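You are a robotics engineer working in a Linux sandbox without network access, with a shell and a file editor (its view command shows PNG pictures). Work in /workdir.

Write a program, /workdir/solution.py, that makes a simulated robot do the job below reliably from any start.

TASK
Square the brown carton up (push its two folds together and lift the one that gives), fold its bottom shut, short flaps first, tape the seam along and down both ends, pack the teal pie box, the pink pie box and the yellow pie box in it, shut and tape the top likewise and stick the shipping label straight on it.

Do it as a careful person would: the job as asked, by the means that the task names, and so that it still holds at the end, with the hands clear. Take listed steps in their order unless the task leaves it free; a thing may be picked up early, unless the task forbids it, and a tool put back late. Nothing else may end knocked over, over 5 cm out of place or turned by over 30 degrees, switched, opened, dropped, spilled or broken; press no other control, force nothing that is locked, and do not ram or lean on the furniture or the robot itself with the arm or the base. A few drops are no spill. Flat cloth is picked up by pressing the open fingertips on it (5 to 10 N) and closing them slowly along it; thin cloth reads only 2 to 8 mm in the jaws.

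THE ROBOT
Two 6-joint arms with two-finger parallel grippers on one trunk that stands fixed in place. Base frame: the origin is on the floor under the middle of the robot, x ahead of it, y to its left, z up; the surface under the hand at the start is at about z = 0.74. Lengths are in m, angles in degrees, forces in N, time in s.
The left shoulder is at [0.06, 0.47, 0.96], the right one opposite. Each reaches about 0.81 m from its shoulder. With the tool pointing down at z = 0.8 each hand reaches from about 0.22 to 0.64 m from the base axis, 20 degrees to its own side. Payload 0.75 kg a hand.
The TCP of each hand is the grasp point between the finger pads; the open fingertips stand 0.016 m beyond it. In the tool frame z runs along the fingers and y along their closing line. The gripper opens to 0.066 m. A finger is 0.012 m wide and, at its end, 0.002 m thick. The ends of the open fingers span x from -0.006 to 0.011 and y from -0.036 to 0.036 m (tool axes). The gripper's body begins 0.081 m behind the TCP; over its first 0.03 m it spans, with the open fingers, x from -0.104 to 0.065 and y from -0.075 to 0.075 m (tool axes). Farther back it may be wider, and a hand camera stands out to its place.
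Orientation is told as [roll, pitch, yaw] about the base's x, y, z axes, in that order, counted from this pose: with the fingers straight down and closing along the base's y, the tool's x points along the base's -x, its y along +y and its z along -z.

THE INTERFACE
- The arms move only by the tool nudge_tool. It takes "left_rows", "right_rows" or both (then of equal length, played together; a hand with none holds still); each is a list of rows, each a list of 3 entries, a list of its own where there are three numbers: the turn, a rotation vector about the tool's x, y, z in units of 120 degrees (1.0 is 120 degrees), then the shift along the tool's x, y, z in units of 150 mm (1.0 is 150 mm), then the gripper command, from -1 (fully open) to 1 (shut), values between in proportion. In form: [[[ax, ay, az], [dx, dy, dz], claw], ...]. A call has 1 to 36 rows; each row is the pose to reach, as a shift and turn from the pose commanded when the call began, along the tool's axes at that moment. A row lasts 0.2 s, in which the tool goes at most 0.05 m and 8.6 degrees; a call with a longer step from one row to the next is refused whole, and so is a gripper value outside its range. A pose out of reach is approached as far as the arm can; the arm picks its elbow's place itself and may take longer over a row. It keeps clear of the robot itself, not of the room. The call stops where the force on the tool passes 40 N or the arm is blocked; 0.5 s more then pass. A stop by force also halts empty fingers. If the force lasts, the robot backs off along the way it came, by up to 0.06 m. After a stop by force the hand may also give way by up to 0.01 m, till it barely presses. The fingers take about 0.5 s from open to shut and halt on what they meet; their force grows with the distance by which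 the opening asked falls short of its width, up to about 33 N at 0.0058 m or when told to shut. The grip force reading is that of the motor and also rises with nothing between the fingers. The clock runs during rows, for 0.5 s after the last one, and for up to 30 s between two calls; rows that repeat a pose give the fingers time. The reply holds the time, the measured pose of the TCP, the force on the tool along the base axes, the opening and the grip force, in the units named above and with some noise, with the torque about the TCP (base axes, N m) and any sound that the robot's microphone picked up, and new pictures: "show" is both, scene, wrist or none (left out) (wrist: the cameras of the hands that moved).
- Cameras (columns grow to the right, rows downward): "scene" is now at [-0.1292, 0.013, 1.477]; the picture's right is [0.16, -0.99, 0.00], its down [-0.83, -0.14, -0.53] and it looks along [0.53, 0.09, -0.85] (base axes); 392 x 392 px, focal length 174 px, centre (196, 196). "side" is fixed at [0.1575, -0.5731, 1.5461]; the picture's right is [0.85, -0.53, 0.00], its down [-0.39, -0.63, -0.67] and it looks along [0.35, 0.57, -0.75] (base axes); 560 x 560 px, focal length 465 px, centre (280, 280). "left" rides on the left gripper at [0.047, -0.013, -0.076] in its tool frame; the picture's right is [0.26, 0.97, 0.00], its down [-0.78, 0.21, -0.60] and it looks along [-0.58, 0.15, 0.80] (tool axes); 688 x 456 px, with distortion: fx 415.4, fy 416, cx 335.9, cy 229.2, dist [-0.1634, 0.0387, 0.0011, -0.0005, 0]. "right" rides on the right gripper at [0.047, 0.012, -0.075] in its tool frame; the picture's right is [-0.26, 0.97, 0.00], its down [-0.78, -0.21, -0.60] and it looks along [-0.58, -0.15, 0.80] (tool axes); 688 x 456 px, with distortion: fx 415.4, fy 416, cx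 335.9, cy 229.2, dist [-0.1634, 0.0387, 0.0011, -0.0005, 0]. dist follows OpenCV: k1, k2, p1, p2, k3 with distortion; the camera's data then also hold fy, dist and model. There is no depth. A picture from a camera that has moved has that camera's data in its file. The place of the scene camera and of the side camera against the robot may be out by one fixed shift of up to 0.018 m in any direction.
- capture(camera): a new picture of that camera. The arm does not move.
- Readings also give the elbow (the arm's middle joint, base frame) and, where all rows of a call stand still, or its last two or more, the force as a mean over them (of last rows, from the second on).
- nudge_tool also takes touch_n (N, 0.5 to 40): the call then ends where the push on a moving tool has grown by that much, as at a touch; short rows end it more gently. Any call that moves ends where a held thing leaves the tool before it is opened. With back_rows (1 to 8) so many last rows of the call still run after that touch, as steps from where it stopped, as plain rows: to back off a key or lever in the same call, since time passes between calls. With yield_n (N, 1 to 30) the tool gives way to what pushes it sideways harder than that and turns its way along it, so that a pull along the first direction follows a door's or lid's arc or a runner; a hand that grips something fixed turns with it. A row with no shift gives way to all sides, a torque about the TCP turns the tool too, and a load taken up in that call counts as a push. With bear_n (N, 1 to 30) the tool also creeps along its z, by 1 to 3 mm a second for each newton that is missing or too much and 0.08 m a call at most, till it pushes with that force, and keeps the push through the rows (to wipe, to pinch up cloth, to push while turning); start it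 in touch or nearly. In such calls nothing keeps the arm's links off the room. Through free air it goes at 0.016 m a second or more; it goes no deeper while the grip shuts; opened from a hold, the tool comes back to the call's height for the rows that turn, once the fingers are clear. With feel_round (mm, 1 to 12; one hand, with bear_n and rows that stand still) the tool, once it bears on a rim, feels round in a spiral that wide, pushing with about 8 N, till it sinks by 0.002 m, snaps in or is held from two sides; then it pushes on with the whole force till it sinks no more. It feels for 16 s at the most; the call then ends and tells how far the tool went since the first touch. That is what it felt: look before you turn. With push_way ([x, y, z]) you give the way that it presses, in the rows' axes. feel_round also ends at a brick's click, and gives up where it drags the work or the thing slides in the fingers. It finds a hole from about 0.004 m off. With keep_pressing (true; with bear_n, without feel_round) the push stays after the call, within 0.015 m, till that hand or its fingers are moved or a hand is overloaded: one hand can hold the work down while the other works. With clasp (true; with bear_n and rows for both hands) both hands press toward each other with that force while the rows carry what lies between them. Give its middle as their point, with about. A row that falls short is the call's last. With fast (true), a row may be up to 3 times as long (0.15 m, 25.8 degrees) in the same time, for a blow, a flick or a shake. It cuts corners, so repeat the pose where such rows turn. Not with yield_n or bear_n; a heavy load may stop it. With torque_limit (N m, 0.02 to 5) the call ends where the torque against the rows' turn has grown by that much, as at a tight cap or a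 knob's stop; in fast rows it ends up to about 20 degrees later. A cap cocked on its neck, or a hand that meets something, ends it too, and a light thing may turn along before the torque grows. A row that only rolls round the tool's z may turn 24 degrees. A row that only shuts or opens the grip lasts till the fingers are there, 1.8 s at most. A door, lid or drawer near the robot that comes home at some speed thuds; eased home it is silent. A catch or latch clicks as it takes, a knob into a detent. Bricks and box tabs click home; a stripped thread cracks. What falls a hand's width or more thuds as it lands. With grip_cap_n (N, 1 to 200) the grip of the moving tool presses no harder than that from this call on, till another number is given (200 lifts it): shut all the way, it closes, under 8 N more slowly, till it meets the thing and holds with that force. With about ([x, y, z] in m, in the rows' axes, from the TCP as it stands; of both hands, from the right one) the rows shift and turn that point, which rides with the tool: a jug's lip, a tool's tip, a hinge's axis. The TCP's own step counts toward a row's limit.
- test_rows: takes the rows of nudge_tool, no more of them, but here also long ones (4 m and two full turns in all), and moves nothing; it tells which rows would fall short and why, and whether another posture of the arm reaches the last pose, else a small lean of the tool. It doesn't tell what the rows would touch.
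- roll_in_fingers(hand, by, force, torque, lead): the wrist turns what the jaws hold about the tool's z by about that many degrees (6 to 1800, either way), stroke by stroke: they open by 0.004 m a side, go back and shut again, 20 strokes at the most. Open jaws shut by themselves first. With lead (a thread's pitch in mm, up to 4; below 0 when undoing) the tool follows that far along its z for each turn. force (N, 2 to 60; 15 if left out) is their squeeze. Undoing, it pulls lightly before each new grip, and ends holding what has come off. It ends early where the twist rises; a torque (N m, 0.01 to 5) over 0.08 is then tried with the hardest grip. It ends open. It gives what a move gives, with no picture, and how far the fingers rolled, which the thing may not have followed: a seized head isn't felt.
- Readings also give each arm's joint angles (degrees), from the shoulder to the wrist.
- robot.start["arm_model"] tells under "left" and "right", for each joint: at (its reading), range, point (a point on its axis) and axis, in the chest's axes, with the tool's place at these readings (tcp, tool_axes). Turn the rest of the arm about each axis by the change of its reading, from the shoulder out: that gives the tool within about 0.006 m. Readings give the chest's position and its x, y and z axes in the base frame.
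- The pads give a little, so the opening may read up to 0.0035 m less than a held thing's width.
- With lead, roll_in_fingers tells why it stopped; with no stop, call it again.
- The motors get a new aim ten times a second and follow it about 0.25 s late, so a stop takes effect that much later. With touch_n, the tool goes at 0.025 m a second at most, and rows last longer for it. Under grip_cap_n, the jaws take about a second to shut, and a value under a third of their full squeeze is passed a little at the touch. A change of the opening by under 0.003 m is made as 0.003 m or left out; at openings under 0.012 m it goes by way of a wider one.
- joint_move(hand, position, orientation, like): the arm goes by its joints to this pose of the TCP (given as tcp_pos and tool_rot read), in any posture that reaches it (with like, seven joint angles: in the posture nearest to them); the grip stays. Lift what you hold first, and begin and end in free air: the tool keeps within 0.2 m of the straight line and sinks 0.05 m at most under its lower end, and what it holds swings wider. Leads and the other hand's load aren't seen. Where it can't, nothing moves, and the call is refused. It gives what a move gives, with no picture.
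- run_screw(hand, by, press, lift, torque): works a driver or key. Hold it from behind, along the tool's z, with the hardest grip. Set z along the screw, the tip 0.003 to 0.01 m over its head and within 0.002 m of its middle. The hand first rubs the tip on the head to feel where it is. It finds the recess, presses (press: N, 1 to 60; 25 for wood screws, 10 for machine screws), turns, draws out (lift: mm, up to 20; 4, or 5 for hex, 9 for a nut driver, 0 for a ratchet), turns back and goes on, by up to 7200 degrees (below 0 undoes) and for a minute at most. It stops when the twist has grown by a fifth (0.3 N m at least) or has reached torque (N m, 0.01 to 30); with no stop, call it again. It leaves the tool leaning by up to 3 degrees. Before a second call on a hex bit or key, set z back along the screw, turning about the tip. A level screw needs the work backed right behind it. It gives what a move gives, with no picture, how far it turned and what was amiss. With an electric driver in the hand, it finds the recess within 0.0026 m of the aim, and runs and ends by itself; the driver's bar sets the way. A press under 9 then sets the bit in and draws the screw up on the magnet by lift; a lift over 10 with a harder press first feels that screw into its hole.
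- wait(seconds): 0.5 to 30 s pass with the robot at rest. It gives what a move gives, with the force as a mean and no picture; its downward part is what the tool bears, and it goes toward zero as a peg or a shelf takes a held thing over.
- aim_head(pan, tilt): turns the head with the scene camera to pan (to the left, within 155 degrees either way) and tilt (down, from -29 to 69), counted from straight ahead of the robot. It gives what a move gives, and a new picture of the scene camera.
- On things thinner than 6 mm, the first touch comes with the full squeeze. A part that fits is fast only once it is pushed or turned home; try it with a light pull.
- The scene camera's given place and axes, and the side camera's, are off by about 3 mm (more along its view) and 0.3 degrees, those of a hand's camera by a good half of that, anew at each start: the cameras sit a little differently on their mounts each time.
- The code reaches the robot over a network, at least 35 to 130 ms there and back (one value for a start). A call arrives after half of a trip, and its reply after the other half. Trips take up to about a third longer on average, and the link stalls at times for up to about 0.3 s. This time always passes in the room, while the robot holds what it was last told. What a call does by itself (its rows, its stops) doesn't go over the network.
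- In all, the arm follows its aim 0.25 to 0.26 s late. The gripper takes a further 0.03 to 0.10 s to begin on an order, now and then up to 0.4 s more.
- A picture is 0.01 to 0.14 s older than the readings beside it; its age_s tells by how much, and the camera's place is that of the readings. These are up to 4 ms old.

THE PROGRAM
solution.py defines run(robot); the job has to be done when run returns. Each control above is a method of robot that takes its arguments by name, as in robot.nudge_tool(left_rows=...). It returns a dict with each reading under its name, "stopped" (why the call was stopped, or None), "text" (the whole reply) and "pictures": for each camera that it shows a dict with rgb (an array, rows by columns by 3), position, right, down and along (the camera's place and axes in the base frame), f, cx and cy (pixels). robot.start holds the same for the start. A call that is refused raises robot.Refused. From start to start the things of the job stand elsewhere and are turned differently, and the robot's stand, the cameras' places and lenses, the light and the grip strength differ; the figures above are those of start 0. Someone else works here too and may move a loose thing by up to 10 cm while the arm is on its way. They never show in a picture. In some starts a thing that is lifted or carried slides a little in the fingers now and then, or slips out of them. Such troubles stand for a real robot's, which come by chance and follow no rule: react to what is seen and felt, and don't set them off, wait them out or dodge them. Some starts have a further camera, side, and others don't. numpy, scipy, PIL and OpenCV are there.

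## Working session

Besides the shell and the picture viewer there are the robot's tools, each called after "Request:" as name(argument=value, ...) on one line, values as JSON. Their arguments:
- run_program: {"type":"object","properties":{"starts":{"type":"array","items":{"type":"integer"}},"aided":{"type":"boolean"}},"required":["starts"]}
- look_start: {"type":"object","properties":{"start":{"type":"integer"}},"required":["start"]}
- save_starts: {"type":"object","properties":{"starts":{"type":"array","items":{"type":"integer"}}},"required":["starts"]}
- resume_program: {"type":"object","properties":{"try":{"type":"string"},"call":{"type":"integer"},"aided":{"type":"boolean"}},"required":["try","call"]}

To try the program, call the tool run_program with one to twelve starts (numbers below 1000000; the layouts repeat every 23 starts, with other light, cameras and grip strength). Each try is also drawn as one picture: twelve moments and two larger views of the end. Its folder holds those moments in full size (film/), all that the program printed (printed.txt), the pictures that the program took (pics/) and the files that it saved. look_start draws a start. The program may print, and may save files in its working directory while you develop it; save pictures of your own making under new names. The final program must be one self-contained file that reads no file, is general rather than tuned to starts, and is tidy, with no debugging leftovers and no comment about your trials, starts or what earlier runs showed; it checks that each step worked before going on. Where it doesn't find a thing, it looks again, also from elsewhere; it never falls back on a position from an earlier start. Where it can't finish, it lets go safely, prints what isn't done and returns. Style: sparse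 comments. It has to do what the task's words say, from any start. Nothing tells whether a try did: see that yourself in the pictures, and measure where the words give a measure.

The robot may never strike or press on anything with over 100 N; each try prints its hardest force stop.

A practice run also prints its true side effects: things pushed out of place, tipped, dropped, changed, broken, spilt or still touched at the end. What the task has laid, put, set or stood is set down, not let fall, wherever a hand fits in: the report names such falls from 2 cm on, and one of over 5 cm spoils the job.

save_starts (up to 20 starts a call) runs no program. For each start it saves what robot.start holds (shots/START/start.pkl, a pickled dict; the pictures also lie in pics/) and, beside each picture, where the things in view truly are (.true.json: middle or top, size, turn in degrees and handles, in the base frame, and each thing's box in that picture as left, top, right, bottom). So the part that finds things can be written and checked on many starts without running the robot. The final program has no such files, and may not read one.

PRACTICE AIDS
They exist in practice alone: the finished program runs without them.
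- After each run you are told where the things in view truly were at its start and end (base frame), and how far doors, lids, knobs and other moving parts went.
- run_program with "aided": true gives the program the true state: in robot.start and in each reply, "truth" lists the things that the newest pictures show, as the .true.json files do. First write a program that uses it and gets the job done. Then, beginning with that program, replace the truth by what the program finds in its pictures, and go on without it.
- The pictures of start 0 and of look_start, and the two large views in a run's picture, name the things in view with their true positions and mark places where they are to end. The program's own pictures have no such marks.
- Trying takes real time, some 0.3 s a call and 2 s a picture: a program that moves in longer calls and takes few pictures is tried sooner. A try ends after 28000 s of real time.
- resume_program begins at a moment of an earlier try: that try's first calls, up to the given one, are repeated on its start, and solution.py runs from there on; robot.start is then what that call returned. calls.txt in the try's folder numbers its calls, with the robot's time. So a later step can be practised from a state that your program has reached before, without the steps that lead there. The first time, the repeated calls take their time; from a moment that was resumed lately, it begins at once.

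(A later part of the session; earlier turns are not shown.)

View /tmp/m.png

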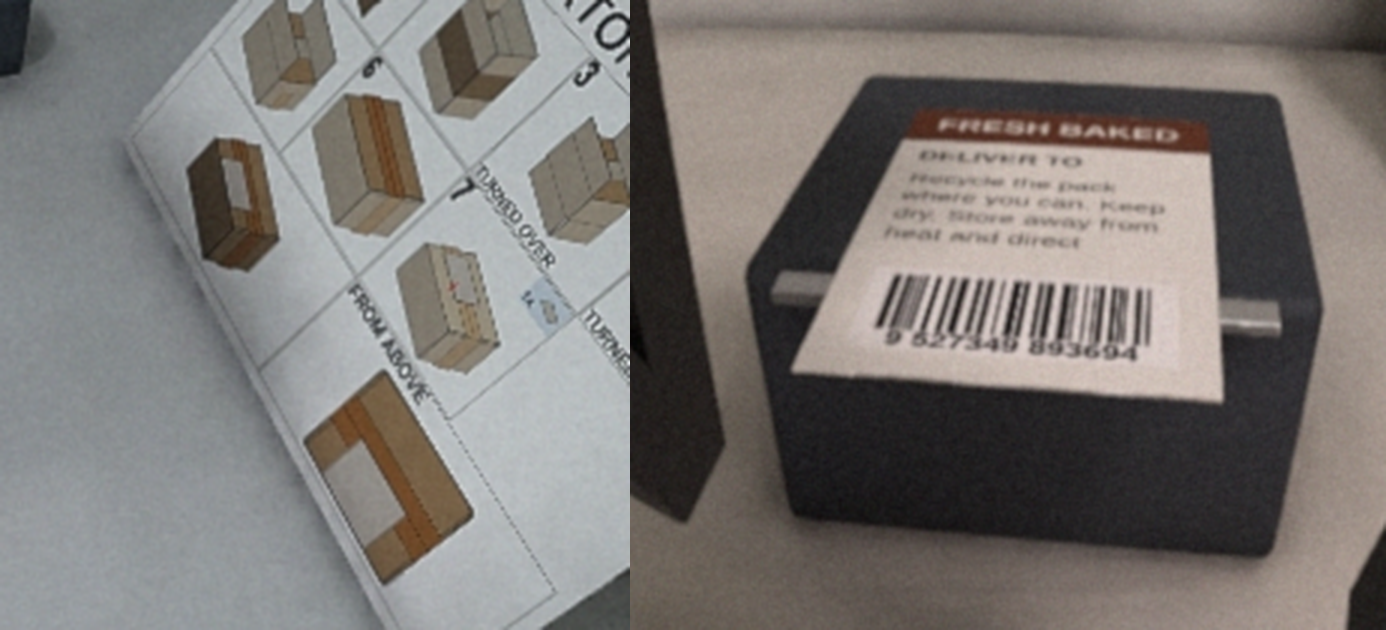

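```bash
cd /workdir; ls dev; wc -l dev/*.py | tail -80
```

```text
base.py
body.py
bot2.py
bot3.py
cal1.py
cal2.py
dry.py
drytruth.txt
e1.py
e10.py
e11.py
e12.py
e13.py
e14.py
e15.py
e16.py
e17.py
e18.py
e19.py
e2.py
e20.py
e21.py
e22.py
e23.py
e24.py
e25.py
e26.py
e27.py
e28.py
e29.py
e3.py
e30.py
e31.py
e32.py
e33.py
e34.py
e35.py
e36.py
e37.py
e38.py
e39.py
e4.py
e40.py
e41.py
e42.py
e43.py
e44.py
e45.py
e46.py
e47.py
e48.py
e5.py
e6.py
e7.py
e8.py
e9.py
geo.py
gun.py
id4.py
ident.py
ident2.py
ident3.py
kin.py
lay.py
mont.py
ortho.py
plan1.py
plan2.py
plan3.py
plan4.py
st.py
truths.py
vis.py
    24 dev/base.py
    19 dev/body.py
   116 dev/bot2.py
   171 dev/bot3.py
    48 dev/cal1.py
    71 dev/cal2.py
    47 dev/dry.py
    12 dev/e1.py
    13 dev/e10.py
    14 dev/e11.py
    19 dev/e12.py
    24 dev/e13.py
    28 dev/e14.py
    27 dev/e15.py
     4 dev/e16.py
    17 dev/e17.py
    25 dev/e18.py
    13 dev/e19.py
    13 dev/e2.py
     5 dev/e20.py
    16 dev/e21.py
    16 dev/e22.py
    14 dev/e23.py
    22 dev/e24.py
    12 dev/e25.py
    14 dev/e26.py
    17 dev/e27.py
    16 dev/e28.py
     8 dev/e29.py
    15 dev/e3.py
    10 dev/e30.py
     9 dev/e31.py
     7 dev/e32.py
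    11 dev/e33.py
    12 dev/e34.py
    12 dev/e35.py
    14 dev/e36.py
    17 dev/e37.py
    11 dev/e38.py
    12 dev/e39.py
    21 dev/e4.py
    11 dev/e40.py
    24 dev/e41.py
    27 dev/e42.py
    21 dev/e43.py
    24 dev/e44.py
    25 dev/e45.py
    27 dev/e46.py
    16 dev/e47.py
    19 dev/e48.py
    18 dev/e5.py
    20 dev/e6.py
    14 dev/e7.py
    21 dev/e8.py
    12 dev/e9.py
    34 dev/geo.py
    13 dev/gun.py
    13 dev/id4.py
    19 dev/ident.py
    19 dev/ident2.py
    12 dev/ident3.py
    35 dev/kin.py
    15 dev/lay.py
    16 dev/mont.py
    19 dev/ortho.py
    30 dev/plan1.py
    15 dev/plan2.py
    26 dev/plan3.py
    25 dev/plan4.py
   242 dev/st.py
     9 dev/truths.py
    27 dev/vis.py
  1844 total
```

```bash
cd /workdir; cat x.sh lg.sh pic.sh crop.sh; cat dev/base.py dev/kin.py dev/vis.py
```

```text
#!/bin/sh
cd /workdir; ./mk.sh dev/base.py dev/kin.py dev/vis.py dev/bot3.py "$@"; python3 dev/dry.py 2>&1 | tail -40
#!/bin/sh
# lg.sh [RUN] : compact log (latest run by default)
d=$(ls -d /workdir/runs/${1:-}* | tail -1); echo $d
sed 's/  */ /g; s/\[ /[/g; s/\. / /g; s/\.]/]/g' $d/log.txt | awk '!/^UNREACH/ || n++<2' | cut -c1-${2:-200}
#!/bin/sh
# pic.sh cols width [pattern] : montage of the latest run's own pictures
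d=$(ls -d /workdir/runs/${RUN:-}* | tail -1)
python3 /workdir/dev/mont.py /tmp/m.png $1 $2 $(ls $d/pics/*.png | grep -v '/000_' | grep -E "${3:-.}" | sort)
#!/bin/sh
# crop.sh cam n x0 y0 x1 y1 cols width : last n pictures of that camera, cropped
d=$(ls -d /workdir/runs/${RUN:-}* | tail -1)
python3 - "$@" $(ls $d/pics/*_$1.png | sort -V | tail -$2) <<'P'
import sys,cv2,numpy as np
a=sys.argv; x0,y0,x1,y1,cols,w=map(int,a[3:9]); I=[]
for f in a[9:]:
    i=cv2.resize(cv2.imread(f)[y0:y1,x0:x1],(w,w*(y1-y0)//(x1-x0)),interpolation=cv2.INTER_CUBIC); cv2.putText(i,f.split('/')[-1][:-4],(3,12),0,0.45,(0,255,255)); I.append(i)
I+=[I[0]*0]*(-len(I)%cols); cv2.imwrite('/tmp/m.png',np.vstack([np.hstack(I[k:k+cols]) for k in range(0,len(I),cols)]))
P
import numpy as np, cv2, json, time, pickle
from scipy.spatial.transform import Rotation as Rot
np.set_printoptions(precision=4, suppress=True, linewidth=200)
R0 = np.diag([-1.0, 1.0, -1.0])
def rpy(r, p, y):
    return Rot.from_euler('xyz', [r, p, y], degrees=True).as_matrix() @ R0
def to_rpy(R):
    return Rot.from_matrix(R @ R0).as_euler('xyz', degrees=True)
def rv(R):
    return Rot.from_matrix(R).as_rotvec()
def ex(v):
    return Rot.from_rotvec(v).as_matrix()
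def unit(v):
    v = np.asarray(v, float); return v / np.linalg.norm(v)
def axes(z, y):
    z = unit(z); y = np.asarray(y, float); y = unit(y - z * (y @ z))
    return np.column_stack([np.cross(y, z), y, z])
H = ('left', 'right')
def cam_pose(h, at, dirn, dist, up):
    c = np.array([0.047, -0.013 if h == 'left' else 0.012, -0.076]); sg = 1 if h == 'left' else -1
    al = unit([-0.58, 0.15 * sg, 0.80]); ri = unit([0.26 * sg, 0.97, 0]); ri = unit(ri - al * (ri @ al)); dn = np.cross(al, ri)
    a = unit(dirn); d = -np.array(up, float); d = unit(d - a * (d @ a)); r = np.cross(d, a)
    R = np.column_stack([r, d, a]) @ np.column_stack([ri, dn, al]).T
    return np.array(at) - a * dist - R @ c, R
def rz(t): c, s = np.cos(t), np.sin(t); return np.array([[c, -s, 0], [s, c, 0], [0, 0, 1]])
def ry(t): c, s = np.cos(t), np.sin(t); return np.array([[c, 0, s], [0, 1, 0], [-s, 0, c]])
def rx(t): c, s = np.cos(t), np.sin(t); return np.array([[1, 0, 0], [0, c, -s], [0, s, c]])
def q6(q): return np.radians(np.array(q)[[0, 1, 3, 4, 5, 6]])
def wrap(a): return (a + np.pi) % (2 * np.pi) - np.pi
class Arm:
    def __init__(s, m, chest=(0, 0, 0.96)):
        s.rng = q6(m['range']); s.sg = np.sign(m['axis'][0][2]); s.sh = np.array(m['point'][1]) + chest
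        s.up = np.array([0.05955, 0, 0.3]); s.fore = 0.3; s.hand = 0.1998
    def fk(s, q, full=False):
        A = rz(s.sg * q[0]) @ ry(q[1]); el = s.sh + A @ s.up
        B = A @ ry(q[2]); w = el + B[:, 2] * s.fore
        R = B @ rz(s.sg * q[3]) @ ry(q[4]) @ rz(s.sg * q[5])
        p = w + R[:, 2] * s.hand
        return (p, R, el, w) if full else (p, R)
    def joints(s, q):
        _, R, el, w = s.fk(q, True); A = rz(s.sg * q[0]); C = A @ ry(q[1] + q[2]) @ rz(s.sg * q[3])
        return np.array([s.sg * A[:, 2], A[:, 1], A[:, 1], s.sg * C[:, 2], C[:, 1], s.sg * R[:, 2]]), np.array([s.sh, s.sh, el, w, w, w])
    def ik(s, p, R, near):
        """Returns the joints and the margin to the nearest limit (rad; below 0 when out of reach)."""
        d = p - R[:, 2] * s.hand - s.sh; r = np.hypot(d[0], d[1]); L = np.hypot(r, d[2])
        a = np.linalg.norm(s.up); bend = np.arctan2(s.up[0], s.up[2])
        c = (L * L - a * a - s.fore ** 2) / (2 * a * s.fore); e = np.arccos(np.clip(c, -1, 1))
        az = np.arctan2(d[1], d[0])
        q2 = np.arctan2(r, d[2]) - np.arctan2(s.fore * np.sin(e), a + s.fore * np.cos(e)) - bend; q3 = e + bend
        W = (rz(az) @ ry(q2 + q3)).T @ R
        q5 = np.arccos(np.clip(W[2, 2], -1, 1)); best = None
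        for f in (1, -1):
            q4 = np.arctan2(f * W[1, 2], f * W[0, 2]); V = (rz(q4) @ ry(f * q5)).T @ W
            q = np.array([s.sg * az, q2, q3, s.sg * q4, f * q5, s.sg * np.arctan2(V[1, 0], V[0, 0])])
            q[[3, 5]] = near[[3, 5]] + wrap(q[[3, 5]] - near[[3, 5]])
            k = np.abs(q - near)[3:].sum()
            if best is None or k < best[0]: best = (k, q)
        q = best[1]
        return q, min((q - s.rng[:, 0]).min(), (s.rng[:, 1] - q).min(), e if c < 1 else (1 - c) * 5)
class Cam:
    """Pinhole camera with OpenCV distortion; R's columns are right, down, along."""
    def __init__(s, pic):
        s.p = np.array(pic['position'], float)
        u, _, vt = np.linalg.svd(np.column_stack([pic['right'], pic['down'], pic['along']])); s.R = u @ vt
        s.f = np.array([pic['f'], pic.get('fy', pic['f'])]); s.c = np.array([pic['cx'], pic['cy']]) - 0.5
        s.d = np.array(pic['dist'], float) if pic.get('dist') is not None else np.zeros(5)
        s.rgb = pic['rgb']
    def pix(s, X):
        z = np.maximum(X[..., 2:], 1e-3); x = X[..., :2] / z
        r2 = np.minimum((x ** 2).sum(-1, keepdims=True), 2.0); k1, k2, p1, p2, k3 = s.d
        a, b = x[..., :1], x[..., 1:]
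        t = np.concatenate([2 * p1 * a * b + p2 * (r2 + 2 * a * a), p1 * (r2 + 2 * b * b) + 2 * p2 * a * b], -1)
        return (x * (1 + r2 * (k1 + r2 * (k2 + r2 * k3))) + t) * s.f + s.c
    def proj(s, P):
        return s.pix((np.asarray(P, float) - s.p) @ s.R)
    def ray(s, uv):
        uv = np.asarray(uv, float); x = (uv - s.c) / s.f
        for _ in range(12):
            x = x + (uv - s.pix(np.concatenate([x, np.ones_like(x[..., :1])], -1))) / s.f
        return np.concatenate([x, np.ones_like(x[..., :1])], -1) @ s.R.T
    def on(s, uv, z):
        r = s.ray(uv); return s.p + r * ((z - s.p[2]) / r[..., 2:])
def bil(img, uv):
    m = uv.astype(np.float32); sh = m.shape[:-1]; m = m.reshape(-1, m.shape[-2], 2)
    o = cv2.remap(img, m[..., 0], m[..., 1], cv2.INTER_LINEAR, borderMode=cv2.BORDER_REPLICATE)
    return o.reshape(sh + img.shape[2:])
```

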